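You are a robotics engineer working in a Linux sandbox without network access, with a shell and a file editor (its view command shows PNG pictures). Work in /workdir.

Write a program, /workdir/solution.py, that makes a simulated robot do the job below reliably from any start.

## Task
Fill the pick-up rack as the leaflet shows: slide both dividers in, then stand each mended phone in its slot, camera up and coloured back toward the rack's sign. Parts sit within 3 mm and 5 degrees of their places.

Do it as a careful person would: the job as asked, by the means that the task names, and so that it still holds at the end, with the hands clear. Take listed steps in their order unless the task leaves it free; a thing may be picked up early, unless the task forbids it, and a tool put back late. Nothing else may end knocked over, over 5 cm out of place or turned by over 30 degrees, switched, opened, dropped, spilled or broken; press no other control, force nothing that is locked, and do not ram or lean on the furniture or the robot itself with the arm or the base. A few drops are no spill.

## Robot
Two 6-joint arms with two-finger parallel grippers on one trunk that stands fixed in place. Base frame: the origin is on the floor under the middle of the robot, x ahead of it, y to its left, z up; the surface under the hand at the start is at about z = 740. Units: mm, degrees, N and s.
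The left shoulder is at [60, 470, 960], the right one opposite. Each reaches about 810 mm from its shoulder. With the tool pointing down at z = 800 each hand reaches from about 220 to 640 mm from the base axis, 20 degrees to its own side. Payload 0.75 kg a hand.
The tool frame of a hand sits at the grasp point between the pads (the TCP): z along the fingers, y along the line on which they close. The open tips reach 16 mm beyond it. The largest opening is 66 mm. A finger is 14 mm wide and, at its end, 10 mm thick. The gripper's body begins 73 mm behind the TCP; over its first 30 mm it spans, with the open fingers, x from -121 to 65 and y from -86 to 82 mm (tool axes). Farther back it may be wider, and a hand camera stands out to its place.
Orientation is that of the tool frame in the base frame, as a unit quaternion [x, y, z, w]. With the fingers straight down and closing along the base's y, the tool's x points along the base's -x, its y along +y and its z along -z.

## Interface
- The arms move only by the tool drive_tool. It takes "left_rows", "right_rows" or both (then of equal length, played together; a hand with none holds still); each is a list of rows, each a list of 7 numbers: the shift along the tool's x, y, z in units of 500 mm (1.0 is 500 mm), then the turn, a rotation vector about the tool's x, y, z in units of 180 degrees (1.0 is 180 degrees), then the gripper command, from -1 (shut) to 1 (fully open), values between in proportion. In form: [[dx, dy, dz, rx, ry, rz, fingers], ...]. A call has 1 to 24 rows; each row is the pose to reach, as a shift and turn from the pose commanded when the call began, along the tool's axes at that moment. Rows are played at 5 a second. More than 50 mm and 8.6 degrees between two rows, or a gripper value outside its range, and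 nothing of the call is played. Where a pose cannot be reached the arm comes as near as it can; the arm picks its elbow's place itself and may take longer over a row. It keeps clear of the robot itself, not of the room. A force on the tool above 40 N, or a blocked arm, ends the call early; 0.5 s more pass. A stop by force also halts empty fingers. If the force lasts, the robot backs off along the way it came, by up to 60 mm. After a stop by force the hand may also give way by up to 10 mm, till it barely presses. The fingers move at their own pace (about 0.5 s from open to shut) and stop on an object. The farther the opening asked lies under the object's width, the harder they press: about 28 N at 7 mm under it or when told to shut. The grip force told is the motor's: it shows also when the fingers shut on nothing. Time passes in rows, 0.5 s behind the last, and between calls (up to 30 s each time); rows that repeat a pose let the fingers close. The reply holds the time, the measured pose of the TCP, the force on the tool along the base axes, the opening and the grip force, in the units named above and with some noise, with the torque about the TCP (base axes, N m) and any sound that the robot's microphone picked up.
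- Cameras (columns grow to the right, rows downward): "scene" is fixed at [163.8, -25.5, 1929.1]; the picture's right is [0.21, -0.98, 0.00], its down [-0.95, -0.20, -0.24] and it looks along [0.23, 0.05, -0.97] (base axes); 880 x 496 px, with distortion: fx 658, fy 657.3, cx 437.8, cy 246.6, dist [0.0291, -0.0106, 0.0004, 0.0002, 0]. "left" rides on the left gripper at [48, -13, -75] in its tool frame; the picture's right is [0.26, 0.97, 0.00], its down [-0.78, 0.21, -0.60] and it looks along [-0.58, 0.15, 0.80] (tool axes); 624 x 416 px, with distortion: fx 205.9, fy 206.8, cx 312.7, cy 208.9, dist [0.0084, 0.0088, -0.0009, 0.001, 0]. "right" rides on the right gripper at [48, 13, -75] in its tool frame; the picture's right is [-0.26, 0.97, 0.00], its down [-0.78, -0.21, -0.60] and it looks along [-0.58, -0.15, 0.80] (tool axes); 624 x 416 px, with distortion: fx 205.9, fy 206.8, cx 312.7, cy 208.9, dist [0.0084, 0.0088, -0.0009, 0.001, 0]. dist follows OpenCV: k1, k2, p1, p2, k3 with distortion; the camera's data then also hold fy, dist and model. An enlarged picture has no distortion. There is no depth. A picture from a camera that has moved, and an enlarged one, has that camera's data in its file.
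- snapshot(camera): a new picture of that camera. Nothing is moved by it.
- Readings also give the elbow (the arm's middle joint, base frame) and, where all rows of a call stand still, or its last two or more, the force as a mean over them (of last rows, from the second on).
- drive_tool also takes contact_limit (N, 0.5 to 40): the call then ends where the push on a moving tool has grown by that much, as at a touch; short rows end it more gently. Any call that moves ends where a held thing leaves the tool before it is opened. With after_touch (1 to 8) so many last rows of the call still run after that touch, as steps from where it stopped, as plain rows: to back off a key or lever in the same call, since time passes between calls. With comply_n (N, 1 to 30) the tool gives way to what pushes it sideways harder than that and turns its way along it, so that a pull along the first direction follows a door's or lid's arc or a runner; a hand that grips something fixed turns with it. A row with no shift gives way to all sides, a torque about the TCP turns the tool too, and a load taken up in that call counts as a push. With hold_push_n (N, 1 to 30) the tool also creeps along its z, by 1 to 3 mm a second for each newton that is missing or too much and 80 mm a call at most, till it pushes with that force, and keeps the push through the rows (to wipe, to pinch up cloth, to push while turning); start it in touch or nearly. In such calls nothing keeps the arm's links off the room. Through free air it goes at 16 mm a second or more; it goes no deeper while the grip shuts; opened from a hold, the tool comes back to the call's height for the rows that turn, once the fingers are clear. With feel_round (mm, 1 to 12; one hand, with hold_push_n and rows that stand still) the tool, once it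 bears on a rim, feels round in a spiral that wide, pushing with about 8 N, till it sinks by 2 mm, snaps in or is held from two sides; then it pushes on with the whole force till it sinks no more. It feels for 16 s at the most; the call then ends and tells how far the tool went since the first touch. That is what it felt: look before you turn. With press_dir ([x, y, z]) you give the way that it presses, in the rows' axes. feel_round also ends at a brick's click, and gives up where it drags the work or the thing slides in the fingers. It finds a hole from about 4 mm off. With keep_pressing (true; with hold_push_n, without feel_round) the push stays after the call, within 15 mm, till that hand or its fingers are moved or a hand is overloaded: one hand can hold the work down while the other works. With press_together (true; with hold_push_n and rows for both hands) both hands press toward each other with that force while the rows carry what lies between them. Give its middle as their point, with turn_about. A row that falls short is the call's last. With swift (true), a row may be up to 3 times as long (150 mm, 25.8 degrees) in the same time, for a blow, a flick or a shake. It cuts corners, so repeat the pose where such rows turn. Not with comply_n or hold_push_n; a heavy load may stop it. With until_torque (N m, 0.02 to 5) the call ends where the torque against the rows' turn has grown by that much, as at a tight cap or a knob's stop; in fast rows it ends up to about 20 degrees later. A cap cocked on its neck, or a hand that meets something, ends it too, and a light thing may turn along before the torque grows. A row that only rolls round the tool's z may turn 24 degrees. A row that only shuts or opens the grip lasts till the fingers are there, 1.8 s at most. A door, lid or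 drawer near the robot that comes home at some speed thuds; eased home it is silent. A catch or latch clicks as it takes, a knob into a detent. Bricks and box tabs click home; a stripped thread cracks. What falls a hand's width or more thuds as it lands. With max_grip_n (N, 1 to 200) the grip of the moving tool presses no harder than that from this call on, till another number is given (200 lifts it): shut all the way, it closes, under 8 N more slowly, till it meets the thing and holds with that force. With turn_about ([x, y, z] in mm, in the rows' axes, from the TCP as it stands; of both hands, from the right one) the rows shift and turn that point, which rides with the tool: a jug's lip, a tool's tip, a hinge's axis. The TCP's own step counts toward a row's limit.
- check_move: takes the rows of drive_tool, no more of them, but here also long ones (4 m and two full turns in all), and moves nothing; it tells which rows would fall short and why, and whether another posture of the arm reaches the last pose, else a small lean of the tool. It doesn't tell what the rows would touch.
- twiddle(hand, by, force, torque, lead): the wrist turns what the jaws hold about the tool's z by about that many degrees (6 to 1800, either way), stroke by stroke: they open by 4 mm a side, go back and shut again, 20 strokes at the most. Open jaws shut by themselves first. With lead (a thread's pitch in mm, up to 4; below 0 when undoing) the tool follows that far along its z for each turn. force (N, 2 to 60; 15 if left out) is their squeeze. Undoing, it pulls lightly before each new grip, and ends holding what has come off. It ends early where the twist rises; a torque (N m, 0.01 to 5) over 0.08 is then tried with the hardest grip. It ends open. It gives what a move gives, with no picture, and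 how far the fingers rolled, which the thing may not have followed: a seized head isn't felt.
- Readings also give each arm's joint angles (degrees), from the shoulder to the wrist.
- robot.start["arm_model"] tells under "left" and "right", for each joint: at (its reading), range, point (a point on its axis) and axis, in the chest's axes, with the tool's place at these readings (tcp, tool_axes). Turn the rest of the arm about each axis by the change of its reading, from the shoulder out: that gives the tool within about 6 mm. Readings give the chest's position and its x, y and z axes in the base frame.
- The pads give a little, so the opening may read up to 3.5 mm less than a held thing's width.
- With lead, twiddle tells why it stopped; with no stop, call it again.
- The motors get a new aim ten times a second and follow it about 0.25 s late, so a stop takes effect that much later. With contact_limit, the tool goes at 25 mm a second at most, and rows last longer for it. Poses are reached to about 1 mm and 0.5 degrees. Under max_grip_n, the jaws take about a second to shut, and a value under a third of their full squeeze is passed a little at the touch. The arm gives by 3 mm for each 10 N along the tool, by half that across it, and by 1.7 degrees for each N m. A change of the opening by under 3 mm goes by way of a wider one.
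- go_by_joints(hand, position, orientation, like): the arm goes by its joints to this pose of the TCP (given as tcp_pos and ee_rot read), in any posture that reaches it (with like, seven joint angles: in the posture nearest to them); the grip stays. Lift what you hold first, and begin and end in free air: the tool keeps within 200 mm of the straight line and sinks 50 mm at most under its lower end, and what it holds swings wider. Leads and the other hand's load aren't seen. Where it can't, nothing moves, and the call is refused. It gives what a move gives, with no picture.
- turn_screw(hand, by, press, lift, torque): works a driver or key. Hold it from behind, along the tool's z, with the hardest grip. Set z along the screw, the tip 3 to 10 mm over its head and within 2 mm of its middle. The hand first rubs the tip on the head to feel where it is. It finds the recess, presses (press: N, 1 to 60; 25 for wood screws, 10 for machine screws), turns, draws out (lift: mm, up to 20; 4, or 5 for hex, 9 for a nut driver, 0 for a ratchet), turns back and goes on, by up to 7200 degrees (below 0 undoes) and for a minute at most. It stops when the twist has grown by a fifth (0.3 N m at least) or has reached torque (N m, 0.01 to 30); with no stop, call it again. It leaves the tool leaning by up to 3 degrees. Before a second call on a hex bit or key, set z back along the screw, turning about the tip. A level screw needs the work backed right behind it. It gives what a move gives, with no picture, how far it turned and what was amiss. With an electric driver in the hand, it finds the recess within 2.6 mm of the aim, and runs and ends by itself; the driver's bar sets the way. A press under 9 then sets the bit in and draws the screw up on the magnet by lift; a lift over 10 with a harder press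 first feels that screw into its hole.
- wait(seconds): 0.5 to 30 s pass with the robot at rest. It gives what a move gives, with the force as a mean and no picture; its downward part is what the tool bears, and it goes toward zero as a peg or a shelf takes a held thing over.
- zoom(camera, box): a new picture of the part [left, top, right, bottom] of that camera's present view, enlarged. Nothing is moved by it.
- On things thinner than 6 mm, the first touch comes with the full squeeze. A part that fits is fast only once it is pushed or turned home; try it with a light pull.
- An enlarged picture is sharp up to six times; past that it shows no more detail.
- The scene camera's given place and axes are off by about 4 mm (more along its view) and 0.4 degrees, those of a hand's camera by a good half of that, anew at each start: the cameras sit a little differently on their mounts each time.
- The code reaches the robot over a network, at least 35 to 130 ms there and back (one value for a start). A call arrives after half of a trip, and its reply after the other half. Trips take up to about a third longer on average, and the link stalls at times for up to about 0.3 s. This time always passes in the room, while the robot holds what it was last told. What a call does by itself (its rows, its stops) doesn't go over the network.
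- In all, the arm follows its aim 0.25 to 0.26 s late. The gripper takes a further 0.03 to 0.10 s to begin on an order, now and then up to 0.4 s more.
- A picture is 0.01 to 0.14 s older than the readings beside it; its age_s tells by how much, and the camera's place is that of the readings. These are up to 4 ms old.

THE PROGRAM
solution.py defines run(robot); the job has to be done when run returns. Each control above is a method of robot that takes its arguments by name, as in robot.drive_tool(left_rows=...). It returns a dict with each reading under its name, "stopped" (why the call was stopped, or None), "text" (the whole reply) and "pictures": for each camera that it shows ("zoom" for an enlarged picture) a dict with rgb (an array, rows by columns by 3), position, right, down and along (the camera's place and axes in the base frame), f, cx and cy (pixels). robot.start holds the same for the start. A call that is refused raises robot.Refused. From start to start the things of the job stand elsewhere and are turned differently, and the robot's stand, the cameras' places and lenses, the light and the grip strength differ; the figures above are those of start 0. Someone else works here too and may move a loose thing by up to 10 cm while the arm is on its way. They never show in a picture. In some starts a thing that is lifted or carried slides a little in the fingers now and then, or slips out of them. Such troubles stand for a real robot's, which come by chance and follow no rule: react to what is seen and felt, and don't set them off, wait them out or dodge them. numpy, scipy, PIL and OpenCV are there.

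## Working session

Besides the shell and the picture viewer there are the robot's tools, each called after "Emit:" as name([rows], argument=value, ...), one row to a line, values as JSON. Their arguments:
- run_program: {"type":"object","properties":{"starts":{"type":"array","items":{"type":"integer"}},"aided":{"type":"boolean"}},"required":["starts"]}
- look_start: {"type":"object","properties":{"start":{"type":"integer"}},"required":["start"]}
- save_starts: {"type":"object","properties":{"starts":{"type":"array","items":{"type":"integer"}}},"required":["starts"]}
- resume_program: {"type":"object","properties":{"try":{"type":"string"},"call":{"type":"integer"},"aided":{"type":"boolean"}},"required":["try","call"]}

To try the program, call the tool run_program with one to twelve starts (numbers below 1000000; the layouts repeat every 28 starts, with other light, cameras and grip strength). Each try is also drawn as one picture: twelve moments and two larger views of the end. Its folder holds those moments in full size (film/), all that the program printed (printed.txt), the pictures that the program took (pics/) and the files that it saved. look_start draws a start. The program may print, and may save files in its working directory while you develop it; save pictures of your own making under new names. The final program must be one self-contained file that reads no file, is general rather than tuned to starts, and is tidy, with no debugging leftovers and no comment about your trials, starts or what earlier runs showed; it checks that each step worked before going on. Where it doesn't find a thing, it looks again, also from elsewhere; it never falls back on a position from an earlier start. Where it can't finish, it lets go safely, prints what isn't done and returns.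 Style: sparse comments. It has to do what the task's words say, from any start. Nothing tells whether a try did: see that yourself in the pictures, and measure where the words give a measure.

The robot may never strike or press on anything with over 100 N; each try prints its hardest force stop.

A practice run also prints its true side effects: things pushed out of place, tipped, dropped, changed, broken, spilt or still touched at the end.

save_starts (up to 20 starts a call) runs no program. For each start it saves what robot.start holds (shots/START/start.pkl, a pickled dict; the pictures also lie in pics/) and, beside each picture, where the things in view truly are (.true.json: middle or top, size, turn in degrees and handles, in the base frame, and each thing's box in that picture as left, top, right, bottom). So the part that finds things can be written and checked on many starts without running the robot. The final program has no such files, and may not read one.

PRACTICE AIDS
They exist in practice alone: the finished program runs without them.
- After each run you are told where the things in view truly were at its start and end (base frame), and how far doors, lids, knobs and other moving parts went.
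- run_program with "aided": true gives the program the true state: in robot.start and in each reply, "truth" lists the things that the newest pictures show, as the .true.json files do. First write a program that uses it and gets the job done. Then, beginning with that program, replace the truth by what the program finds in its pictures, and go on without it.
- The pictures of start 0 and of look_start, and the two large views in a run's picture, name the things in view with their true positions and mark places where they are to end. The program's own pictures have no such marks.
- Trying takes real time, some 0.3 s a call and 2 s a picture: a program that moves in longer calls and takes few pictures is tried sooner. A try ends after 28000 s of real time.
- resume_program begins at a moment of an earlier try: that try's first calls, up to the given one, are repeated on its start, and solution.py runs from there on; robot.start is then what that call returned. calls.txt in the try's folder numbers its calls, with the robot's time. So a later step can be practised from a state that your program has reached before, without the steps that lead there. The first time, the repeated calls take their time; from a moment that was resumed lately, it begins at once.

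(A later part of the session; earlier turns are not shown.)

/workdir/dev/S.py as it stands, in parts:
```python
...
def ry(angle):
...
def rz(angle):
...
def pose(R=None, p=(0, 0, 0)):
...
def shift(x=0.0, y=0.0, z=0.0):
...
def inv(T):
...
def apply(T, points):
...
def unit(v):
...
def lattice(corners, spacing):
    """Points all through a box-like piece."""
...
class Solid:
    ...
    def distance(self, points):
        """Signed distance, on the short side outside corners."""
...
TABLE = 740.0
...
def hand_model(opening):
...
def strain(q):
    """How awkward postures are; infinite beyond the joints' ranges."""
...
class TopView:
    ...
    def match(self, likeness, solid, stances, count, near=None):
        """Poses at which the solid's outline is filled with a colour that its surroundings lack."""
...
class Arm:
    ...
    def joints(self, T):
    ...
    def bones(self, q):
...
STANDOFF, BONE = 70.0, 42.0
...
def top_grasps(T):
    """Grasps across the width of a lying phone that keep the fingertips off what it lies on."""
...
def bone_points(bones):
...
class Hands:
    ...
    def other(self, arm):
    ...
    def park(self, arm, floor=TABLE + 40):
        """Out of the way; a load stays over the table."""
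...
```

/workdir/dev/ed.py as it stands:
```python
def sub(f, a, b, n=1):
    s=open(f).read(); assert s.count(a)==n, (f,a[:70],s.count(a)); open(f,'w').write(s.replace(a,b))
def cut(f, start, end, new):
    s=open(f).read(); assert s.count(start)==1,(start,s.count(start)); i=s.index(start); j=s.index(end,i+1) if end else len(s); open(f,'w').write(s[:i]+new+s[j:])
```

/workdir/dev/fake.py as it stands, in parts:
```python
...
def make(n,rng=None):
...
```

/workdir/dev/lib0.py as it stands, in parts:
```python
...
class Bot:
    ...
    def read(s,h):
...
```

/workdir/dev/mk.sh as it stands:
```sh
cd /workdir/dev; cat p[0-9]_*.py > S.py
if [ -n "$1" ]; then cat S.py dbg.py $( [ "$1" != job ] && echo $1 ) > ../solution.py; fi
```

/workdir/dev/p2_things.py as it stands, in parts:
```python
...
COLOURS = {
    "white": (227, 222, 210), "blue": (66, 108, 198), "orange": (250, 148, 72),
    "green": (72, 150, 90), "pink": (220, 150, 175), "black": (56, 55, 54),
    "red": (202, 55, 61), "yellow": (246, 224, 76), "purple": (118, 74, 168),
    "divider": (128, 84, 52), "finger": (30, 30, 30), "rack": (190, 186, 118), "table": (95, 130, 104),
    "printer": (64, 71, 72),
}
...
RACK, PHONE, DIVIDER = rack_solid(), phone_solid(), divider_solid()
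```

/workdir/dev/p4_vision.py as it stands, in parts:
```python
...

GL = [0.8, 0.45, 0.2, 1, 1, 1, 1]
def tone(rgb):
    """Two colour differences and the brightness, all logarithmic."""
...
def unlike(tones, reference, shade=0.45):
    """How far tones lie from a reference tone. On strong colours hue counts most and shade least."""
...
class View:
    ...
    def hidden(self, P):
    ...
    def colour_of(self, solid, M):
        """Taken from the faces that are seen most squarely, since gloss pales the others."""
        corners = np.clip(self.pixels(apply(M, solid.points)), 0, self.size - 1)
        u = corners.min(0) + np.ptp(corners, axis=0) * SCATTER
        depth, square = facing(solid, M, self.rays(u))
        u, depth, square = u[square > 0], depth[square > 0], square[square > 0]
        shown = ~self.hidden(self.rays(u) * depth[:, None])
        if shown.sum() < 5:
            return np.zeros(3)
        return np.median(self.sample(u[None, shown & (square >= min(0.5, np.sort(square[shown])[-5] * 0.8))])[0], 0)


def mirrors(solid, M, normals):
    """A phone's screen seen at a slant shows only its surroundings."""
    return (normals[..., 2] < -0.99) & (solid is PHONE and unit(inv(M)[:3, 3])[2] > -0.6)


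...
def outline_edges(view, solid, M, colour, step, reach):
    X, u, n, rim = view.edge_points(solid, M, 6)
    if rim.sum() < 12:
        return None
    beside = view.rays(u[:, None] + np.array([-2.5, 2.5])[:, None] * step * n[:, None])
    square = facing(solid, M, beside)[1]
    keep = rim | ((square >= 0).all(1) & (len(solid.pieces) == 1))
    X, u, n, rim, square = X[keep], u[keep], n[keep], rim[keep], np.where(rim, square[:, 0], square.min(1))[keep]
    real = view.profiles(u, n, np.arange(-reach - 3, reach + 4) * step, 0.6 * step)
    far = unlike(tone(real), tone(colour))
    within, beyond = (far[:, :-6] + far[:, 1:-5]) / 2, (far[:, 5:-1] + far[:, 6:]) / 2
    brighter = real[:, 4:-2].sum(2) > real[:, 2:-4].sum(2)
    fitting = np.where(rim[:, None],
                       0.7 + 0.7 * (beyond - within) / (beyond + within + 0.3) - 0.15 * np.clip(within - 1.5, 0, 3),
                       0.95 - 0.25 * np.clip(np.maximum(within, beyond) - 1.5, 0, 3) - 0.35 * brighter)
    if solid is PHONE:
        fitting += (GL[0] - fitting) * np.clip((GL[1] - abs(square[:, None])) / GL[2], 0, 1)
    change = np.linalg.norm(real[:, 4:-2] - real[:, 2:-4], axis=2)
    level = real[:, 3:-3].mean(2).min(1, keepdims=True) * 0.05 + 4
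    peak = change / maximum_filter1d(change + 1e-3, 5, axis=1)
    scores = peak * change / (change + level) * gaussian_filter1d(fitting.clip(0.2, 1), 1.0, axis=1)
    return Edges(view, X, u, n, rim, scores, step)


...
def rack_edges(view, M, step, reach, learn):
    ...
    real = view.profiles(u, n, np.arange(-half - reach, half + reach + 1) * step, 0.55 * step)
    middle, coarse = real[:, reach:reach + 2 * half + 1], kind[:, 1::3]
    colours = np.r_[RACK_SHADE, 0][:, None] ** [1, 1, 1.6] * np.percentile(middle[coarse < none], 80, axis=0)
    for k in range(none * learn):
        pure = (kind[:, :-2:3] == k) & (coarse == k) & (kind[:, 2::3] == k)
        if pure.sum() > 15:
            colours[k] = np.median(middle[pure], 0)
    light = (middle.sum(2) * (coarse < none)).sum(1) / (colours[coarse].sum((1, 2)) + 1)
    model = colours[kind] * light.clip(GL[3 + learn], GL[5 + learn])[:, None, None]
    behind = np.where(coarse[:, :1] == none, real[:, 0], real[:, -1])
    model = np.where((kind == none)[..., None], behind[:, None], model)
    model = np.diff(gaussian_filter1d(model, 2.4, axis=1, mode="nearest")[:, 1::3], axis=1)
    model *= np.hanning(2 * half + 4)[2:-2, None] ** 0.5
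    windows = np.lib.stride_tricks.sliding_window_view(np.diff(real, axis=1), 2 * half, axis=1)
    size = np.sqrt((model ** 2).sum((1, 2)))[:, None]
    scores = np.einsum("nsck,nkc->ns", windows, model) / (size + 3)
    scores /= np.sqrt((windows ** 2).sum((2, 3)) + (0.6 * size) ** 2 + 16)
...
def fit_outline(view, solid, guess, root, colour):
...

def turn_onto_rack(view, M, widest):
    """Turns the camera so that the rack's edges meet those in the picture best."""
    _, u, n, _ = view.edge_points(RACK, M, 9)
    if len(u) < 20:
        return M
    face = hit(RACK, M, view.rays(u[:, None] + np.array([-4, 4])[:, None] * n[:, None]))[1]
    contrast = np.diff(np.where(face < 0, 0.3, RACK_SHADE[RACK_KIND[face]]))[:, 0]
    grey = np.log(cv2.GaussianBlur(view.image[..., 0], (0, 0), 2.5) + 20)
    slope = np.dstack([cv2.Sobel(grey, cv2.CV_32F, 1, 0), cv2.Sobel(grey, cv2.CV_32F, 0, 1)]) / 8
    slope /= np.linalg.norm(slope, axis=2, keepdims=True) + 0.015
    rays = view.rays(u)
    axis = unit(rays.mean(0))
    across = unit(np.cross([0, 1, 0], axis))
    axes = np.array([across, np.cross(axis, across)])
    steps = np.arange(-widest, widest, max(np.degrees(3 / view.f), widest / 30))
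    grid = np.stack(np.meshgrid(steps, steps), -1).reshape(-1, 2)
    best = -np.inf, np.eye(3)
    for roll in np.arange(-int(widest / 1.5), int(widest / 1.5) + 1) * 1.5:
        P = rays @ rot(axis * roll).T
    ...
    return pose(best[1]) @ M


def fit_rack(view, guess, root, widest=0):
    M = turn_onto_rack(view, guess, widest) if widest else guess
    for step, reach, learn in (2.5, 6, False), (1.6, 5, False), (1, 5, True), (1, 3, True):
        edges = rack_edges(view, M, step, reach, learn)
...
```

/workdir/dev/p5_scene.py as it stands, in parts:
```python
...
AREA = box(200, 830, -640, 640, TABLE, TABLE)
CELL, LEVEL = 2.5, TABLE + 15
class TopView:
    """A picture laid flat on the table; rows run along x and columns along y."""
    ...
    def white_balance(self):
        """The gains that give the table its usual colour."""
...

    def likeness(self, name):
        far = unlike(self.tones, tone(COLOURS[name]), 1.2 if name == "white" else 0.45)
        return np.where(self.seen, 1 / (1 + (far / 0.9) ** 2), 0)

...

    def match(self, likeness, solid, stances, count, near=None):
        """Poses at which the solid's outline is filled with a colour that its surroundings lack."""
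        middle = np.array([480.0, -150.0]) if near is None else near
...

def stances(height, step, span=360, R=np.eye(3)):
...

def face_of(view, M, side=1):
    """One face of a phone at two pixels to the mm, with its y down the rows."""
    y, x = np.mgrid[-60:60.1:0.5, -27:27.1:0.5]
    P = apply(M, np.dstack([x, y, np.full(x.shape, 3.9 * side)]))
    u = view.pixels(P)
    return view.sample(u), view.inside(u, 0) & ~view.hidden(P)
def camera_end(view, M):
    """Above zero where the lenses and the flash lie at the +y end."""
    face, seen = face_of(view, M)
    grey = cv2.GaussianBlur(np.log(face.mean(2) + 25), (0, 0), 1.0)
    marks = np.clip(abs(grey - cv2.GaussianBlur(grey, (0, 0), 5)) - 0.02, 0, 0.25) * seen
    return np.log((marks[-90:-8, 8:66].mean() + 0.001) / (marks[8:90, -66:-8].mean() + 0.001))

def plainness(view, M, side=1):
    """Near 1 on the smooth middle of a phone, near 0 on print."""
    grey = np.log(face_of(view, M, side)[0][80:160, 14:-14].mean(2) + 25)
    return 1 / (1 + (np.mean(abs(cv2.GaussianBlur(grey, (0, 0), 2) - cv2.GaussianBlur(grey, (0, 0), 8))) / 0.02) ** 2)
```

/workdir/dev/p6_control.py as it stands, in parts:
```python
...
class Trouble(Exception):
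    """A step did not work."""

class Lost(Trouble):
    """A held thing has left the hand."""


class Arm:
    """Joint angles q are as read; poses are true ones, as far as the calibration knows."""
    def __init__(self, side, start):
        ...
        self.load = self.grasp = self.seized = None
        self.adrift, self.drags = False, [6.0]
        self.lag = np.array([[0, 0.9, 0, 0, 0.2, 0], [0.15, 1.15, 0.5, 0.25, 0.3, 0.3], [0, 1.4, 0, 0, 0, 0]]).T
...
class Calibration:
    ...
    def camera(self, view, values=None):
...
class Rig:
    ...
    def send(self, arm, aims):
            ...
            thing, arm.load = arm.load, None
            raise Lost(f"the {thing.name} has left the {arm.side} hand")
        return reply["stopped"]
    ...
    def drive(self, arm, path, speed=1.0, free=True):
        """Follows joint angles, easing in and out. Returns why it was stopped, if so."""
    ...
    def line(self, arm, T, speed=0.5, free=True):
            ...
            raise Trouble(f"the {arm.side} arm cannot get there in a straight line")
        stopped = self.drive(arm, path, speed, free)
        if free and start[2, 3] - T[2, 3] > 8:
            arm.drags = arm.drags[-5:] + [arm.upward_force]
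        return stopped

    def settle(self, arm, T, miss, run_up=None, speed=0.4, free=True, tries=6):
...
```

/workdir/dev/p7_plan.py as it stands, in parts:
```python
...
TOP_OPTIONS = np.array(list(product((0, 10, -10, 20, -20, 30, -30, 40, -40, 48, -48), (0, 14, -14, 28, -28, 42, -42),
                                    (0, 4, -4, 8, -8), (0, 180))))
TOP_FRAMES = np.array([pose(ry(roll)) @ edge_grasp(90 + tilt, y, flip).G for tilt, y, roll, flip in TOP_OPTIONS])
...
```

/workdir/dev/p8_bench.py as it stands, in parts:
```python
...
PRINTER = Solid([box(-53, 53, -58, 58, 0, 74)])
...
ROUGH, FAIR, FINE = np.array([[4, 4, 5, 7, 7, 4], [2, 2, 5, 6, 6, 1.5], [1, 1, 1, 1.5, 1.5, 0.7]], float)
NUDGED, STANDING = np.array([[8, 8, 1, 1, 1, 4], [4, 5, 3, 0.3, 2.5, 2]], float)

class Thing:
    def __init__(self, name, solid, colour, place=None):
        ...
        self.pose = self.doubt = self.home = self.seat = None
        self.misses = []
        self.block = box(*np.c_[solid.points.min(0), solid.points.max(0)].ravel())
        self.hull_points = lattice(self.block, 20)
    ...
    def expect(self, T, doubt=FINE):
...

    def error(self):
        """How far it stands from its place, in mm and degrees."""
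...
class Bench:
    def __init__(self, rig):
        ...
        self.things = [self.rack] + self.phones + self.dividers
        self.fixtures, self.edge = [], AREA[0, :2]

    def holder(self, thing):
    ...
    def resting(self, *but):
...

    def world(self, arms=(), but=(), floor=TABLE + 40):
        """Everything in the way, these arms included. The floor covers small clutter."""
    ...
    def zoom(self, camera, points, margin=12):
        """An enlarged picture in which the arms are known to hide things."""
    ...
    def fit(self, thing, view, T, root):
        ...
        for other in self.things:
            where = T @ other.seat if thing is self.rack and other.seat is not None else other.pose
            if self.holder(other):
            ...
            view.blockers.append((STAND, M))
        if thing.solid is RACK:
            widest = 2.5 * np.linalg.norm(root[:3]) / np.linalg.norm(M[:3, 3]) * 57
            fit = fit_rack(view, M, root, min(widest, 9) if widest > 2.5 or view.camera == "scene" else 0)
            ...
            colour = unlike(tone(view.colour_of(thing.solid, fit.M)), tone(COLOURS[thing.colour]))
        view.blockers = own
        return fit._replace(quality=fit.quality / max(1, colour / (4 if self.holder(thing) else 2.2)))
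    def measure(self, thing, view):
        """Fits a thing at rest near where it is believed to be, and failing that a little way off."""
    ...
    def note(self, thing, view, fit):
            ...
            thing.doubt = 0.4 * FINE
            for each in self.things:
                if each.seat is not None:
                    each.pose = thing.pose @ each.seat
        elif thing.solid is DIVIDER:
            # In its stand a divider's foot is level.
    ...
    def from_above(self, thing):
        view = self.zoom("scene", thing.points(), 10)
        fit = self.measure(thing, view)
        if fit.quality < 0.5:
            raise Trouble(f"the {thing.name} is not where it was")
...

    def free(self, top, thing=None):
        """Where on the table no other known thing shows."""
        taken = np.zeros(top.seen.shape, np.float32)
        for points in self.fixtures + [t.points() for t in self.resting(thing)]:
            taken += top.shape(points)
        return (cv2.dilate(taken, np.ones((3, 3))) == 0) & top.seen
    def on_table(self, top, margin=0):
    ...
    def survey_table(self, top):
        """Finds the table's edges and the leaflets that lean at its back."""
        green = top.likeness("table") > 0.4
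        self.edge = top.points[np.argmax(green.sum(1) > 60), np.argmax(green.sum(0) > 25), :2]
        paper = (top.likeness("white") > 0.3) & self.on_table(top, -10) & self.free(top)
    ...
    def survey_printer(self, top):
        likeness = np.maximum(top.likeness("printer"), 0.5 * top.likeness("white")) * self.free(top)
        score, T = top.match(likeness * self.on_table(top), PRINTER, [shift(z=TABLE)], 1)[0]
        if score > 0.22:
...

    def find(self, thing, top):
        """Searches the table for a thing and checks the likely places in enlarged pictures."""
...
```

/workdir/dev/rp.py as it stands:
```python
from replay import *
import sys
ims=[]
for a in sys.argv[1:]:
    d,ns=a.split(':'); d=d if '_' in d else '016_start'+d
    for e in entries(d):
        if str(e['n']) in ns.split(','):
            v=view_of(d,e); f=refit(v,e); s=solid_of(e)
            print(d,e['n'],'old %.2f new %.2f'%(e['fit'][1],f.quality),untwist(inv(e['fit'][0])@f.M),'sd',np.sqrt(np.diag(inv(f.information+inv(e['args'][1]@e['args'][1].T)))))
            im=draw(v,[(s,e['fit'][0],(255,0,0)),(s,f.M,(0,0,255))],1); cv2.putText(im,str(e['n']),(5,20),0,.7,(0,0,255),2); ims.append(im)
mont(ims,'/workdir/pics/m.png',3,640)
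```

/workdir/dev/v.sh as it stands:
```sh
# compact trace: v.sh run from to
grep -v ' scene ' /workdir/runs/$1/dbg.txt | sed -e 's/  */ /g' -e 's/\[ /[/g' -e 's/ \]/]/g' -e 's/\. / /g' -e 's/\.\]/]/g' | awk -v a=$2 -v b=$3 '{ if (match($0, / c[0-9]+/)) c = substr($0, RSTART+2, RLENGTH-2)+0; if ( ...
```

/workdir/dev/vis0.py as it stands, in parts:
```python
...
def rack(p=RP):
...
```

```bash
cd /workdir/dev; sed -i 's/GL = \[0.8, 0.45, 0.2, 1, 1, 1, 1\]/GL = [0.8, 0.45, 0.2, 1, 0.3, 1, 1.3]/' p4_vision.py; sh mk.sh; grep -E "f16[456] " ../runs/016_start1/dbg.txt | sed 's/  */ /g'; python3 rp.py 1:165 5:372 10:181
```

```text
 f164 c242 left white phone q 0.93 col 0.3 d [ 0.2 -0.7 -0.3 0. -0.4 0.2] err [-3.2 -1.9 -1.5] yaw 0.6 (tilt 1/1)
 f165 c248 scene rack q 0.74 d [-1.5 -2.6 -0.1 -0.1 0.7 0.1] err [-2.4 0.1 2.3] yaw 0.1 (tilt 0/0)
 f166 c249 scene white phone q 0.92 col 0.4 plain 0.88 end -4.63 d [-2.8 0.7 -1.1 7.4 14.1 3.1] err [-1.4 0.9 -5.1] yaw -179.9 (tilt 16/16)
016_start1 165 old 0.74 new 0.40 [ 1.48  2.86 -1.65  0.17 -0.62  0.58] sd [0.34 0.26 0.71 0.14 0.21 0.09]
016_start5 372 old 0.34 new 0.28 [ 1.06  0.36 -0.36  0.97 -1.08 -0.47] sd [0.44 0.28 1.06 0.24 0.41 0.13]
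016_start10 181 old 0.60 new 0.61 [-0.04  0.    0.    0.01  0.02  0.  ] sd [0.15 0.1  0.4  0.08 0.08 0.02]
```

View /workdir/pics/m.png

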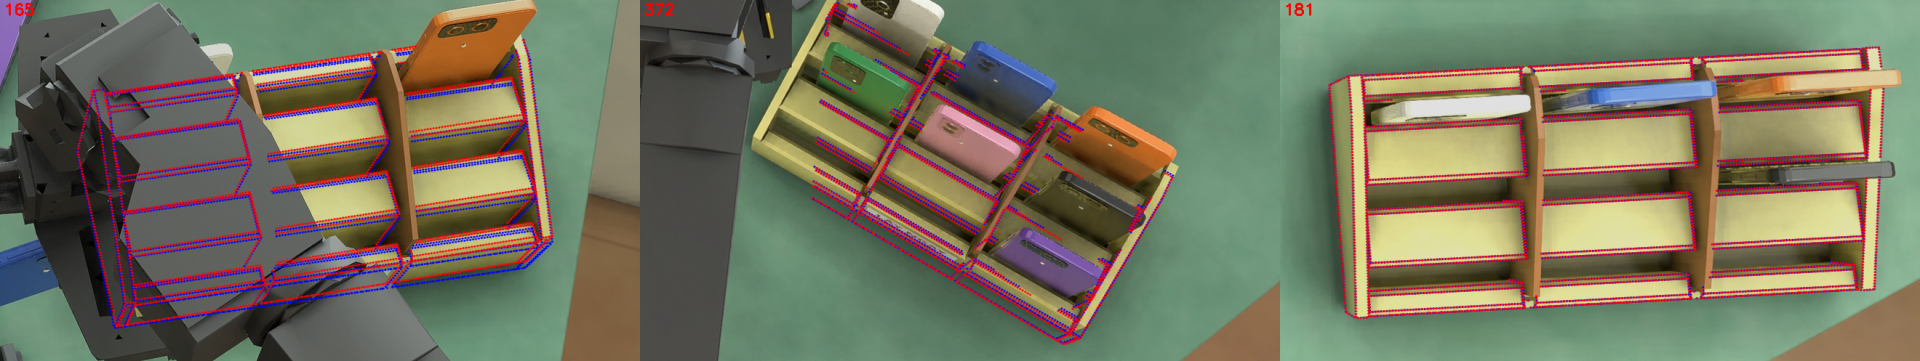

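```bash
cd /workdir/runs; for d in 01[4-6]_start*; do echo $d $(grep STOPPED $d/dbg.txt | awk '{print $2}' | tr '\n' ' '); done; cd ../dev; sh v.sh 016_start1 232 250 150; sh v.sh 016_start10 305 322 150
```

```text
014_start1 542
014_start5
015_start1 248
015_start10
015_start5
016_start1 243 351 354 355 358 359 421 422 424 425 427 428 429
016_start10
016_start5
016_start9
 grip c232 left 66.0 w 65.6 0.1
 go c232-234 left at [356.8 214 830.7] q [-41 19 109 1 48 141] off [3.2 3.3 -5.7 -0.5 1.4 0.7] w 65.6
 f161 c235 left white phone q 0.94 col 0.2 plain 0.96 end 4.88 d [1.5 -0.5 0.7 0.5 0.4 -0.1] err [-2.8 -2.5 -1.3] yaw 0.1 (tilt 0/0)
 line c236 left off [1.1 1.1 -1 0 0.2 0.3] F [2 0.1 5.1] w 65.6
 f162 c237 left white phone q 0.93 col 0.2 plain 0.89 end 4.86 d [-0.2 0.5 0.5 0.2 0.1 0] err [-2.3 -2.3 -0.8] yaw 0.1 (tilt 0/0)
 line c238 left off [-0.5 1.1 0.2 0 -0 0.3] F [2.3 -1.8 5.2] w 65.6
 line c239 left off [-0.6 0.5 -0.1 0.1 0 0.2] F [2.5 -1.8 3.5] w 65.6
 grip c240 left 0 w 58.1 21.7
 HOLD left wide tip [-0 -0.6 -9.4] dir [-0 0 -10] q [-42 29 111 1 38 140]
 line c241 left off [0.8 1 -2.5 -0.2 0.4 -0.5] F [-1.5 1.5 -11.7] w 58.1
 f163 c242 left white phone q 0.93 col 0.3 d [0.2 -0.7 -0.2 -0 -0.4 0.2] err [-3.1 -1.9 -1.5] yaw 0.6 (tilt 1/1)
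 f164 c242 left white phone q 0.93 col 0.3 d [0.2 -0.7 -0.3 0 -0.4 0.2] err [-3.2 -1.9 -1.5] yaw 0.6 (tilt 1/1)
 > hand_over 242 t 300.0 left
 STOPPED 243 stopped in row 12 (left hand): the held thing left the tool; the commanded pose is now the measured one
Trying again: the white phone has left the left hand.
 > recover 243 t 303.6
 go c243-246 left at [290 700 1030] q [45 -6 103 1 82 2] off [2 -1 2.4 0.4 0.8 -0.7] w 0.0
 > pick 259 t 313.0 white phone
 grip c305 right 18.0 w 18.1 0.1
 line c306 right off [-0.5 0.2 -2.8 -0.4 -0.1 -0.3] F [-0.7 -1 -9.3] w 18.1
 f177 c307 right rack q 0.66 d [-1.1 -0.7 -0.3 -1.3 0.7 -0.2] err [-0.2 1.5 2.9] yaw -0.0 (tilt 1/0)
 f178 c308 right black phone q 0.74 col 1.8 d [0.4 0.1 0.9 0.5 0.4 0.1] err [0.6 2.5 2.3] yaw 0.4 (tilt 90/90)
 CHECK black phone [-0.1 0.9 0.1] 0.9 mm 0.7 deg TRUE [-0.1 -0.1 -0.5] tilt 90
 > pick 308 t 416.4 pink phone
 go c308-309 right at [290 -700 1030] q [-45 -6 103 -1 83 -4] off [1 0.6 1.9 -1 0.3 -0.4] w 18.1
 grip c309 left 66.0 w 66.3 0.0
 go c309-310 left at [333.5 309.2 831.7] q [-18 12 126 -30 49 -0] off [-2 -5.6 0.1 0.5 -0.5 -0] w 66.3
 f179 c311 left pink phone q 0.93 col 0.2 plain 0.98 end 3.38 d [2.6 -0.5 -1.5 -0.3 -0.1 0.1] err [1.9 2.2 -2.2] yaw 0.1 (tilt 17/17)
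 line c312 left off [0.2 -2.3 -0.1 0.2 -0.2 0.2] F [3.6 -0.2 5.5] w 66.3
 f180 c313 left pink phone q 0.93 col 0.4 plain 0.91 end 3.41 d [0.1 0.1 0.8 -0.2 0.2 -0] err [1.8 2.5 -1.4] yaw 0.1 (tilt 17/17)
 line c314 left off [1.5 -0.7 -0.3 0.1 0.3 0.1] F [1.2 0.8 5.4] w 66.3
 line c315 left off [0.8 -0 -3.8 0 0.2 0.1] F [-4.9 7.9 22.1] w 66.3
 line c316 left off [1 0.1 -3.2 0.1 0.3 -0] F [-4.4 8.3 21.6] w 66.3
 line c317 left off [1 0.1 -3.2 0.1 0.3 -0] F [-3.9 7.3 21.7] w 66.3
 grip c317 left 66.0 w 66.3 0.0
 line c318 left off [-1.5 -2.4 -4.6 -0.1 -0.7 1.7] F [-0.9 -1.1 -9.4] w 66.3
Trying again: the fingers do not get round the pink phone.
 > recover 318 t 430.5
 grip c318 left 66.0 w 66.3 0.1
 line c319 left off [-1.2 0.2 -4.3 -0.6 -0.9 1.2] F [-2.2 -0.5 -10.9] w 66.3
 go c319-320 left at [290 700 1030] q [46 -6 103 -2 84 3] off [0.2 5.4 3.5 -0.5 0.3 -0.3] w 66.3
 > pick 332 t 435.1 pink phone
```

```bash
cd /workdir/runs; grep -H "has left\|STOPPED" 00*/dbg.txt 01[0-5]*/dbg.txt 2>/dev/null | cut -c1-170; cd ../dev; sh v.sh 014_start1 538 545 150; python3 - <<'EOF'
import re,glob,numpy as np
for d in sorted(glob.glob('/workdir/runs/01[4-6]*/dbg.txt')):
    L=open(d).read().split('\n'); prev=None; hold=''
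    for l in L:
        if 'HOLD' in l: hold=l.split()[1:3]; last=np.zeros(6)
        m=re.match(r'\s+f(\d+) c(\d+) (left|right) (.*?) q (\S+).* d \[(.*?)\]',l)
        if m and prev and prev[2]==m[2] and prev[4]==m[4] and 'plain' not in l and m[4]!='rack' and int(m[1])==int(prev[1])+1 and float(m[5])>float(prev[5])+.04 and float(m[5])>.62:
            dd=np.array(m[6].split(),float)
            if np.abs(dd).max()>2.5: print(d[14:25],m[2],hold,m[4],prev[5],m[5],dd)
        prev=m
EOF
```

```text
013_start11/dbg.txt:  STOPPED 60 stopped in row 10 (right hand): the force on the tool changed by as much as was asked; the commanded pose now lies on the row's line, as 
013_start11/dbg.txt:  STOPPED 67 stopped in row 12 (right hand): the force on the tool passed its limit at 59 N (the readings are from after the stop); the commanded pose
014_start1/dbg.txt:  STOPPED 542 stopped in row 11 (left hand): the held thing left the tool; the commanded pose is now the measured one
014_start1/dbg.txt:Trying again: the white phone has left the left hand.
015_start1/dbg.txt:  STOPPED 248 stopped in row 7 (right hand): the force on the tool passed its limit at 40 N (the readings are from after the stop); the commanded pose 
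 go c542-545 left at [290 700 1030] q [42 -6 104 1 82 -1] off [2.5 0 3 0.4 1.5 -0.9] w 0.1
 > pick 562 t 538.1 white phone
014_start1/ 278 ['right', 'flat'] left divider 0.24 0.66 [ -6.1 -13.2   2.2   0.2   3.    0.3]
014_start1/ 580 ['left', 'wide'] white phone 0.39 0.68 [ 14.6 -11.7   2.8  -4.2  -5.8   0.1]
014_start1/ 582 ['left', 'wide'] white phone 0.36 0.70 [15.3 -6.7  4.6 -4.3 -6.3  0.4]
015_start1/ 125 ['right', 'flat'] right divider 0.61 0.75 [  0.1 -20.6   4.9 -11.3  -0.1  -0.5]
015_start1/ 136 ['right', 'flat'] right divider 0.71 0.80 [ -0.4 -18.9   7.1 -11.2   0.2  -0.1]
015_start10 218 ['right', 'flat'] orange phone 0.71 0.79 [-0.2 -4.9 -0.4 -0.7 -0.2  0.3]
015_start10 280 ['right', 'flat'] blue phone 0.57 0.71 [ -8.3  -0.1   0.1   0.    0.2 -13. ]
015_start10 280 ['right', 'flat'] blue phone 0.71 0.82 [-20.8   3.9   0.2   0.1   0.4 -29.6]
015_start10 291 ['right', 'flat'] blue phone 0.66 0.74 [-7.5  0.2 -0.3 -0.1 -0.  -8.5]
015_start10 331 ['right', 'flat'] white phone 0.74 0.83 [ 0.1 -4.6  0.3  0.7 -0.2 -1.6]
015_start5/ 211 ['right', 'flat'] left divider 0.70 0.76 [  0.6 -17.3   6.6  -9.6  -0.3  -0.3]
015_start5/ 260 ['right', 'flat'] left divider 0.64 0.73 [ -0.2 -13.1   3.9  -6.9   0.1  -0.2]
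016_start1/ 377 ['right', 'flat'] blue phone 0.53 0.80 [-14.4  -2.2   0.3  -0.1  -0.3 -15.3]
016_start10 214 ['right', 'flat'] blue phone 0.65 0.72 [-0.1  3.7 -1.   0.1 -0.4  0.6]
016_start10 294 ['right', 'flat'] black phone 0.58 0.64 [-2.   4.3 -1.1  0.1 -0.1 -2. ]
016_start10 357 ['right', 'flat'] pink phone 0.77 0.88 [-1.5  5.9 -1.   0.4 -0.   0.4]
016_start10 560 ['left', 'flat'] purple phone 0.57 0.69 [-2.3 -4.  -0.8 -0.1 -0.1  0.5]
016_start10 645 ['right', 'flat'] yellow phone 0.78 0.83 [ 0.4  2.6 -1.1  0.5  0.1  0.2]
016_start5/ 472 ['right', 'flat'] green phone 0.72 0.78 [ 0.8 -9.6 -0.6  0.2 -0.1 -0.2]
016_start5/ 502 ['right', 'wide'] purple phone 0.67 0.77 [-3.8  9.2 -6.7 -6.4  0.6 -0.4]
016_start5/ 510 ['left', 'flat'] purple phone 0.68 0.84 [  4.1 -11.1  -0.7   0.2  -0.   -0.1]
```

```bash
cd /workdir/dev; cat > t42.py <<'EOF'
from fake import *
j,r=make(9); t=[t for t in j.bench.phones if t.colour=='black'][0]
print(t.pose.round(2), [ (f.min(0).round(),f.max(0).round()) for f in j.bench.fixtures])
for a in j.arms: j.park(a,860)
g=top_grasps(t.pose); T=t.pose@np.array([x.G for x in g]); print(len(g))
world=j.bench.world(but=[t],floor=TABLE-30)
for arm in j.arms:
    q=arm.joints(np.array([T,T@shift(z=-STANDOFF)])); c=strain(q).max(0); ok=np.flatnonzero(np.isfinite(c))
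    print(arm.side,len(ok))
    if len(ok):
        hm=hand_model(66); f=world.distance(apply(T[ok],hm.fingers)).min(-1); b=world.distance(apply(T[ok],hm.body)).min(-1); bo=world.distance(bone_points(arm.bones(q[0][ok]))).min(-1)-BONE
        for k in np.argsort(-np.minimum(np.minimum(f,b),bo))[:8]: print(f[k].round(1),b[k].round(1),bo[k].round(1),c[ok[k]].round(1),T[ok[k]][:3,2],T[ok[k]][:3,3])
EOF
python3 t42.py; ls ../shots/9/pics; python3 - <<'EOF'
import cv2,glob
f=glob.glob('/workdir/shots/9/pics/*scene.png')[0]; im=cv2.imread(f); cv2.imwrite('/workdir/pics/m.png',cv2.resize(im,None,fx=1.8,fy=1.8,interpolation=cv2.INTER_CUBIC))
EOF
```

```text
[[  0.15  -0.99   0.03 607.  ]
 [  0.97   0.16   0.21 197.  ]
 [ -0.21   0.     0.98 750.  ]
 [  0.     0.     0.     1.  ]] [(array([ 730., -365.,  740.]), array([1068.,   78., 1020.])), (array([732., 415., 740.]), array([1070.,  638., 1020.])), (array([540., 258., 740.]), array([651., 379., 817.]))]
462
left 144
-1.7 -1.7 32.9 2.0 [ 0.33 -0.12 -0.94] [648.45 191.19 760.62]
-2.6 -3.5 30.5 2.0 [ 0.33 -0.12 -0.94] [641.93 192.05 758.23]
-3.8 -3.8 32.9 0.1 [ 0.33 -0.12 -0.94] [634.62 193.38 760.62]
-4.7 -4.7 30.5 1.2 [ 0.33 -0.12 -0.94] [628.1  194.24 758.23]
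-4.8 -5.0 34.2 0.8 [ 0.32 -0.18 -0.93] [647.78 192.37 762.85]
-5.1 -5.1 38.5 4.4 [ 0.16 -0.1  -0.98] [622.71 195.21 759.92]
-5.9 -5.9 32.9 0.0 [ 0.33 -0.12 -0.94] [620.8  195.57 760.62]
-6.0 -6.0 37.3 3.5 [ 0.16 -0.1  -0.98] [615.89 196.21 758.71]
right 0
000_left.json
000_left.png
000_left.true.json
000_right.json
000_right.png
000_right.true.json
000_scene.json
000_scene.png
000_scene.true.json
```

View /workdir/pics/m.png

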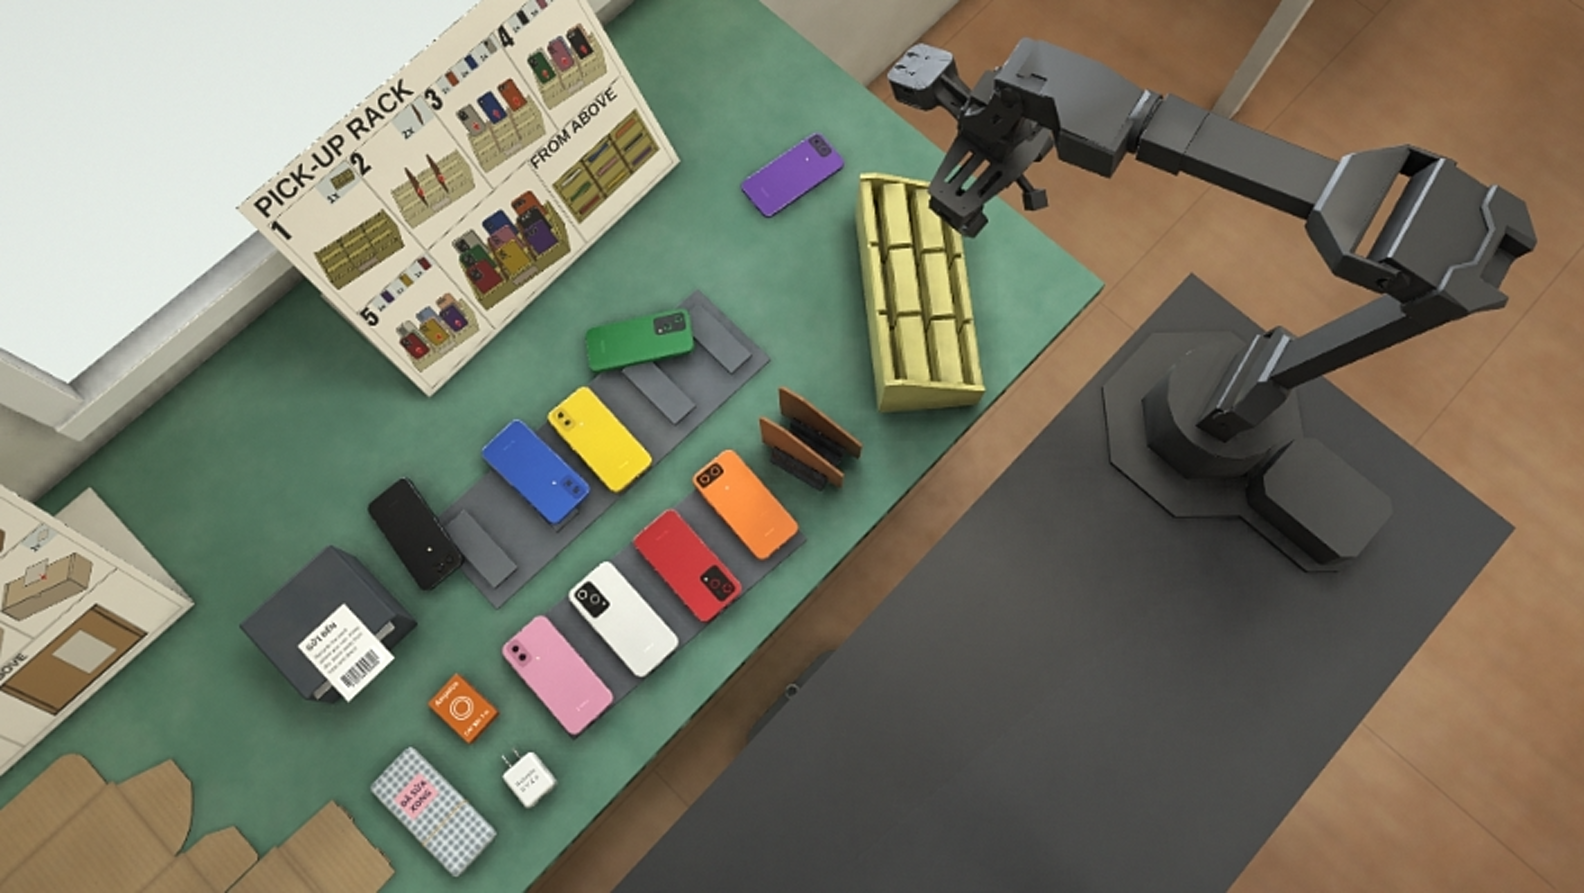

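```bash
cd /workdir/runs; python3 - <<'EOF'
import re,glob,numpy as np,collections
R=collections.defaultdict(list)
for d in sorted(glob.glob('01[4-6]*/dbg.txt')):
    for l in open(d):
        m=re.match(r'\s+f(\d+) c(\d+) (\w+) (\w+) phone q (\S+) col (\S+) plain (\S+) end (\S+) .*err \[(.*?)\] yaw (\S+)',l)
        if m and float(m[5])>.6 and np.abs(np.array(m[9].split(),float)).max()<25:
            R[m[3]=='scene',m[4]].append(float(m[8])*(1 if abs(float(m[10]))<90 else -1))
for k in sorted(R): print(k,len(R[k]),np.percentile(R[k],[0,10,50]).round(1))
EOF
```

```text
(False, 'black') 9 [-0.1  0.1  1.3]
(False, 'blue') 10 [1.7 1.9 3.1]
(False, 'green') 4 [2.1 2.1 2.9]
(False, 'orange') 10 [3.  3.2 3.8]
(False, 'pink') 38 [2.3 3.1 3.3]
(False, 'purple') 4 [1.8 2.  2.4]
(False, 'white') 36 [3.7 4.4 4.8]
(False, 'yellow') 4 [1.8 2.  2.8]
(True, 'black') 44 [2.1 2.1 2.2]
(True, 'blue') 56 [-0.5  1.6  1.8]
(True, 'green') 123 [1.3 1.3 1.6]
(True, 'orange') 84 [3.4 3.4 3.4]
(True, 'pink') 122 [0.8 3.3 3.3]
(True, 'purple') 98 [-0.5  1.3  2.2]
(True, 'red') 99 [3.5 3.6 3.7]
(True, 'white') 118 [4.4 4.8 4.8]
(True, 'yellow') 158 [2.6 2.6 2.8]
```

```bash
cd /workdir/runs; grep -E "scene (blue|purple|pink) phone q 0.[6-9].* end -?0\.[0-9]" 01[4-6]*/dbg.txt | sed 's/  */ /g' | cut -c1-180 | awk 'NR%2==1' | head
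```

```text
014_start1/dbg.txt: f349 c507 scene blue phone q 0.85 col 0.6 plain 1.00 end -0.21 d [ 8.4 1.3 -13.5 1.6 -0.4 -5.6] err [ 11. 19.5 -13.5] yaw 0.4 (tilt 2/0)
014_start1/dbg.txt: f446 c624 scene blue phone q 0.67 col 0.6 plain 1.00 end -0.46 d [ 7.2 0. 0.9 12.9 0.4 -11.9] err [-11.8 -4.4 0.9] yaw 6.2 (tilt 13/0)
014_start1/dbg.txt: f472 c648 scene pink phone q 0.90 col 0.6 plain 0.99 end -0.78 d [ 3.7 -4.9 -11.6 0.4 0.6 -3.1] err [ -9.3 2.4 -11.6] yaw 178.9 (tilt 1/0)
016_start9/dbg.txt: f325 c452 scene purple phone q 0.63 col 0.5 plain 0.99 end -0.52 d [-1.5 1.9 -4.6 -1.5 -0.6 1.1] err [0.7 0.9 6.4] yaw 1.1 (tilt 2/0)
016_start9/dbg.txt: f345 c467 scene purple phone q 0.64 col 0.5 plain 0.99 end -0.52 d [-1.5 1.9 -4.6 -1.5 -0.6 1.1] err [0.7 0.9 6.4] yaw 1.1 (tilt 2/0)
016_start9/dbg.txt: f362 c479 scene purple phone q 0.63 col 0.5 plain 0.99 end -0.52 d [-1.5 1.9 -4.5 -1.6 -0.6 1.1] err [0.7 0.9 6.5] yaw 1.1 (tilt 2/0)
016_start9/dbg.txt: f382 c494 scene purple phone q 0.63 col 0.5 plain 0.99 end -0.52 d [-1.5 1.9 -4.6 -1.5 -0.5 1.1] err [0.7 0.9 6.4] yaw 1.1 (tilt 2/0)
016_start9/dbg.txt: f399 c506 scene purple phone q 0.63 col 0.5 plain 0.99 end -0.52 d [-1.5 1.9 -4.5 -1.6 -0.5 1.1] err [0.7 0.9 6.5] yaw 1.1 (tilt 2/0)
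```

```bash
cd /workdir/dev; cat > e3.py <<'EOF'
from ed import *
# ---- vision
f='p4_vision.py'
sub(f,'GL = [0.8, 0.45, 0.2, 1, 0.3, 1, 1.3]\n','')
sub(f,'fitting += (GL[0] - fitting) * np.clip((GL[1] - abs(square[:, None])) / GL[2], 0, 1)','fitting += (0.8 - fitting) * np.clip(2.25 - 5 * abs(square[:, None]), 0, 1)')
sub(f,'model = colours[kind] * light.clip(GL[3 + learn], GL[5 + learn])[:, None, None]','model = colours[kind] * (light.clip(0.3, 1.3)[:, None, None] if learn else 1)')
sub(f,'def turn_onto_rack(view, M, widest):','def turn_onto_rack(view, M, widest, rolls):')
sub(f,'for roll in np.arange(-int(widest / 1.5), int(widest / 1.5) + 1) * 1.5:','for roll in np.arange(-int(rolls / 1.5), int(rolls / 1.5) + 1) * 1.5:')
sub(f,'''def fit_rack(view, guess, root, widest=0):
    M = turn_onto_rack(view, guess, widest) if widest else guess
''','''def fit_rack(view, guess, root):
    widest = min(np.degrees(2.5 * np.linalg.norm(root[:3]) / np.linalg.norm(guess[:3, 3])), 9)
    M = guess
    if widest > 2.5 or view.camera == "scene":
        M = turn_onto_rack(view, guess, widest, max(widest, 2 * np.linalg.norm(root[5])))
''')
sub(f,'''    return (normals[..., 2] < -0.99) & (solid is PHONE and unit(inv(M)[:3, 3])[2] > -0.6)
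''','''    return (normals[..., 2] < -0.99) & (solid is PHONE and not shows_screen(M))


def shows_screen(M):
    return unit(inv(M)[:3, 3])[2] < -0.6
''')
# ---- scene
f='p5_scene.py'
sub(f,'''    def match(self, likeness, solid, stances, count, near=None):
        """Poses at which the solid's outline is filled with a colour that its surroundings lack."""''','''    def match(self, likeness, points, stances, count, near=None):
        """Poses at which the outline of these points is filled with a colour that its surroundings lack."""''')
sub(f,'solid.points','points',3)
sub(f,'''    def likeness(self, name):
        far = unlike(self.tones, tone(COLOURS[name]), 1.2 if name == "white" else 0.45)
''','''    def likeness(self, *names):
        far = np.min([unlike(self.tones, tone(COLOURS[name]), 1.2 if name == "white" else 0.45) for name in names], 0)
''')
sub(f,'''def face_of(view, M, side=1):
    """One face of a phone at two pixels to the mm, with its y down the rows."""
    y, x = np.mgrid[-60:60.1:0.5, -27:27.1:0.5]
    P = apply(M, np.dstack([x, y, np.full(x.shape, 3.9 * side)]))
''','''def face_of(view, M):
    """The face that a phone shows, at two pixels to the mm, with its y down the rows."""
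    y, x = np.mgrid[-60:60.1:0.5, -27:27.1:0.5]
    P = apply(M, np.dstack([x, y, np.full(x.shape, 3.9 * np.sign(inv(M)[2, 3]))]))
''')
sub(f,'''    face, seen = face_of(view, M)
''','''    face, seen = face_of(view, M)
    seen &= unit(inv(M)[:3, 3])[2] > 0.3
''')
sub(f,'def plainness(view, M, side=1):','def plainness(view, M):')
sub(f,'face_of(view, M, side)[0]','face_of(view, M)[0]')
# ---- things
sub('p2_things.py','"printer": (64, 71, 72),','"printer": (64, 71, 72), "screen": (35, 35, 37),')
# ---- control
f='p6_control.py'
sub(f,'''        stopped = self.drive(arm, path, speed, free)
        if free and start[2, 3] - T[2, 3] > 8:
            arm.drags = arm.drags[-5:] + [arm.upward_force]
        return stopped
''','''        if self.drive(arm, path, speed, free):
            raise Trouble(f"the {arm.side} hand has met something")
        if free and start[2, 3] - T[2, 3] > 8:
            arm.drags = arm.drags[-5:] + [arm.upward_force]
''')
sub(f,'''class Lost(Trouble):
    """A held thing has left the hand."""


''','')
sub(f,'''            raise Lost(f"the {thing.name} has left''','''            raise Trouble(f"the {thing.name} has left''')
sub(f,'self.adrift, self.drags = False, [6.0]','self.adrift, self.drags, self.askew = False, [6.0], 0')
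# ---- plan
sub('p7_plan.py','(0, 4, -4, 8, -8), (0, 180))))','(0, 4, -4, 8, -8, 13, -13), (0, 180))))')
# ---- bench
f='p8_bench.py'
sub(f,'        self.misses = []\n','        self.misses, self.end = [], 0.0\n')
sub(f,'''    def error(self):''','''    def weigh_ends(self, evidence):
        """Adds to the evidence that a phone's lenses lie at its +y end, and turns its frame if they do not."""
        turn = pose(rz(180 * (self.end + evidence < 0)))
        self.pose, self.end = self.pose @ turn, abs(self.end + evidence)
        return turn

    def error(self):''')
sub(f,'self.fixtures, self.edge = [], AREA[0, :2]','self.fixtures, self.edge, self.spots = [], AREA[0, :2], []')
sub(f,'''    def world(self, arms''','''    def riders(self, thing):
        return [t for t in self.things if thing is self.rack and t.seat is not None]

    def extent(self, thing):
        return np.vstack([apply(t.pose, t.hull_points) for t in [thing] + self.riders(thing)])

    def world(self, arms''')
sub(f,'where = T @ other.seat if thing is self.rack and other.seat is not None else other.pose','where = T @ other.seat if other in self.riders(thing) else other.pose')
cut(f,'''        if thing.solid is RACK:
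            widest''','''        view.blockers = own''','''        fit = fit_rack(view, M, root) if thing is self.rack else \\
            fit_outline(view, thing.solid, M, root, COLOURS[thing.colour])
        colour = 0.0
        if thing.solid is DIVIDER or thing.solid is PHONE and not shows_screen(fit.M):
            colour = unlike(tone(view.colour_of(thing.solid, fit.M)), tone(COLOURS[thing.colour]))
''')
sub(f,'''            for each in self.things:
                if each.seat is not None:
                    each.pose = thing.pose @ each.seat
''','''            for each in self.riders(thing):
                each.pose = thing.pose @ each.seat
''')
sub(f,'''        view = self.zoom("scene", thing.points(), 10)
        fit = self.measure(thing, view)
        if fit.quality < 0.5:''','''        view = self.zoom("scene", thing.points(), 10)
        fit = self.measure(thing, view)
        if fit.quality < 0.48:''')
sub(f,'''    def free(self, top, thing=None):''','''    def free(self, top, *but):''')
sub(f,'self.resting(thing)]:\n            taken','self.resting(*but)]:\n            taken')
sub(f,'''        """Finds the table's edges and the leaflets that lean at its back."""
        green = top.likeness("table") > 0.4
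''','''        """Finds the table's edges, its empty spots and the leaflets that lean at its back."""
        green = top.likeness("table") > 0.4
        self.spots = top.points[cv2.blur(np.float32(green), (56, 56)) > 0.95, :2]
''')
sub(f,'top.match(likeness * self.on_table(top), PRINTER, [','top.match(likeness * self.on_table(top), PRINTER.points, [')
cut(f,'    def find(self, thing, top):',None,'''    def find(self, thing, top, face_down=False):
        """Searches the table for a thing and checks the likely places in enlarged pictures."""
        riders, phone = self.riders(thing), thing.solid is PHONE
        height = {RACK: TABLE, PHONE: LEVEL, DIVIDER: TABLE + 4}[thing.solid]
        colours = ["screen"] if face_down else [t.colour for t in [thing] + riders]
        points = np.vstack([thing.block] + [apply(t.seat, t.block) for t in riders])
        likeness = top.likeness(*colours) * self.free(top, thing, *riders)
        likeness *= self.on_table(top, 75 if thing is self.rack else 15)
        if thing.solid is DIVIDER:
            likeness = cv2.dilate(likeness, np.ones((3, 3)))
        best = 0.45 if riders else 0.5, None, None
        span = 360 if riders or thing.solid is DIVIDER else 180
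        for score, T in top.match(likeness, points, stances(height, 8, span, ry(180 * face_down)), 4):
            if score < 0.05 or best[0] > (0.58 if thing is self.rack else 0.72):
                break
            view = self.zoom(top.view.camera, apply(T, points), 10)
            close = TopView(view)
            T = close.match(close.likeness(*colours) * self.free(close, thing, *riders), points,
                            [pose(rz(a) @ T[:3, :3], (0, 0, height)) for a in range(-12, 13, 3)], 1, T[:2, 3])[0][1]
            for flip in (0,) if phone else (0, 180):
                fit = self.fit(thing, view, T @ pose(rz(flip)), np.diag(ROUGH if phone else UPRIGHT))
                merit = fit.quality * (plainness(view, fit.M) ** 0.5 if phone else 1)
                best = max(best, (merit, view, fit), key=lambda b: b[0])
        _, view, fit = best
        if view is None:
            return False
        thing.doubt, thing.end = FAIR, 0.0
        self.note(thing, view, fit)
        if phone:
            thing.weigh_ends(camera_end(view, fit.M))
        return True

    def overview(self, camera="scene"):
        return TopView(self.zoom(camera, lattice(AREA, 60), 0))

    def survey_rack(self, top):
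        if self.rack.pose is not None:
            view = self.zoom("scene", self.extent(self.rack))
            fit = self.measure(self.rack, view)
            if fit.quality > 0.55:
                return self.note(self.rack, view, fit)
        self.find(self.rack, top)

    def survey(self):
        """Finds the rack and all that lies loose, from the scene camera. What an arm hides is taken to stay put."""
        if not self.fixtures:
            self.rig.gain = self.rig.gain * self.overview().white_balance()
        top = self.overview()
        loose = [t for t in self.phones + self.dividers if t.seat is None and not self.holder(t)]
        loose = [t for t in loose if t.pose is None or not top.view.hidden(apply(inv(top.view.T), t.points())).any()]
        for thing in loose:
            thing.expect(None)
        self.fixtures = []
        self.survey_rack(top)
        self.survey_table(top)
        for thing in loose:
            self.find(thing, top)
        self.survey_printer(top)
''')
sub(f,'''NUDGED, STANDING = np.array([[8, 8, 1, 1, 1, 4], [4, 5, 3, 0.3, 2.5, 2]], float)''','''NUDGED, STANDING, UPRIGHT = np.array([[8, 8, 1, 1, 1, 4], [4, 5, 3, 0.3, 2.5, 2], [4, 4, 5, 0.7, 1.4, 2.4]])''')
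EOF
python3 e3.py
```

```text
(no output)
```

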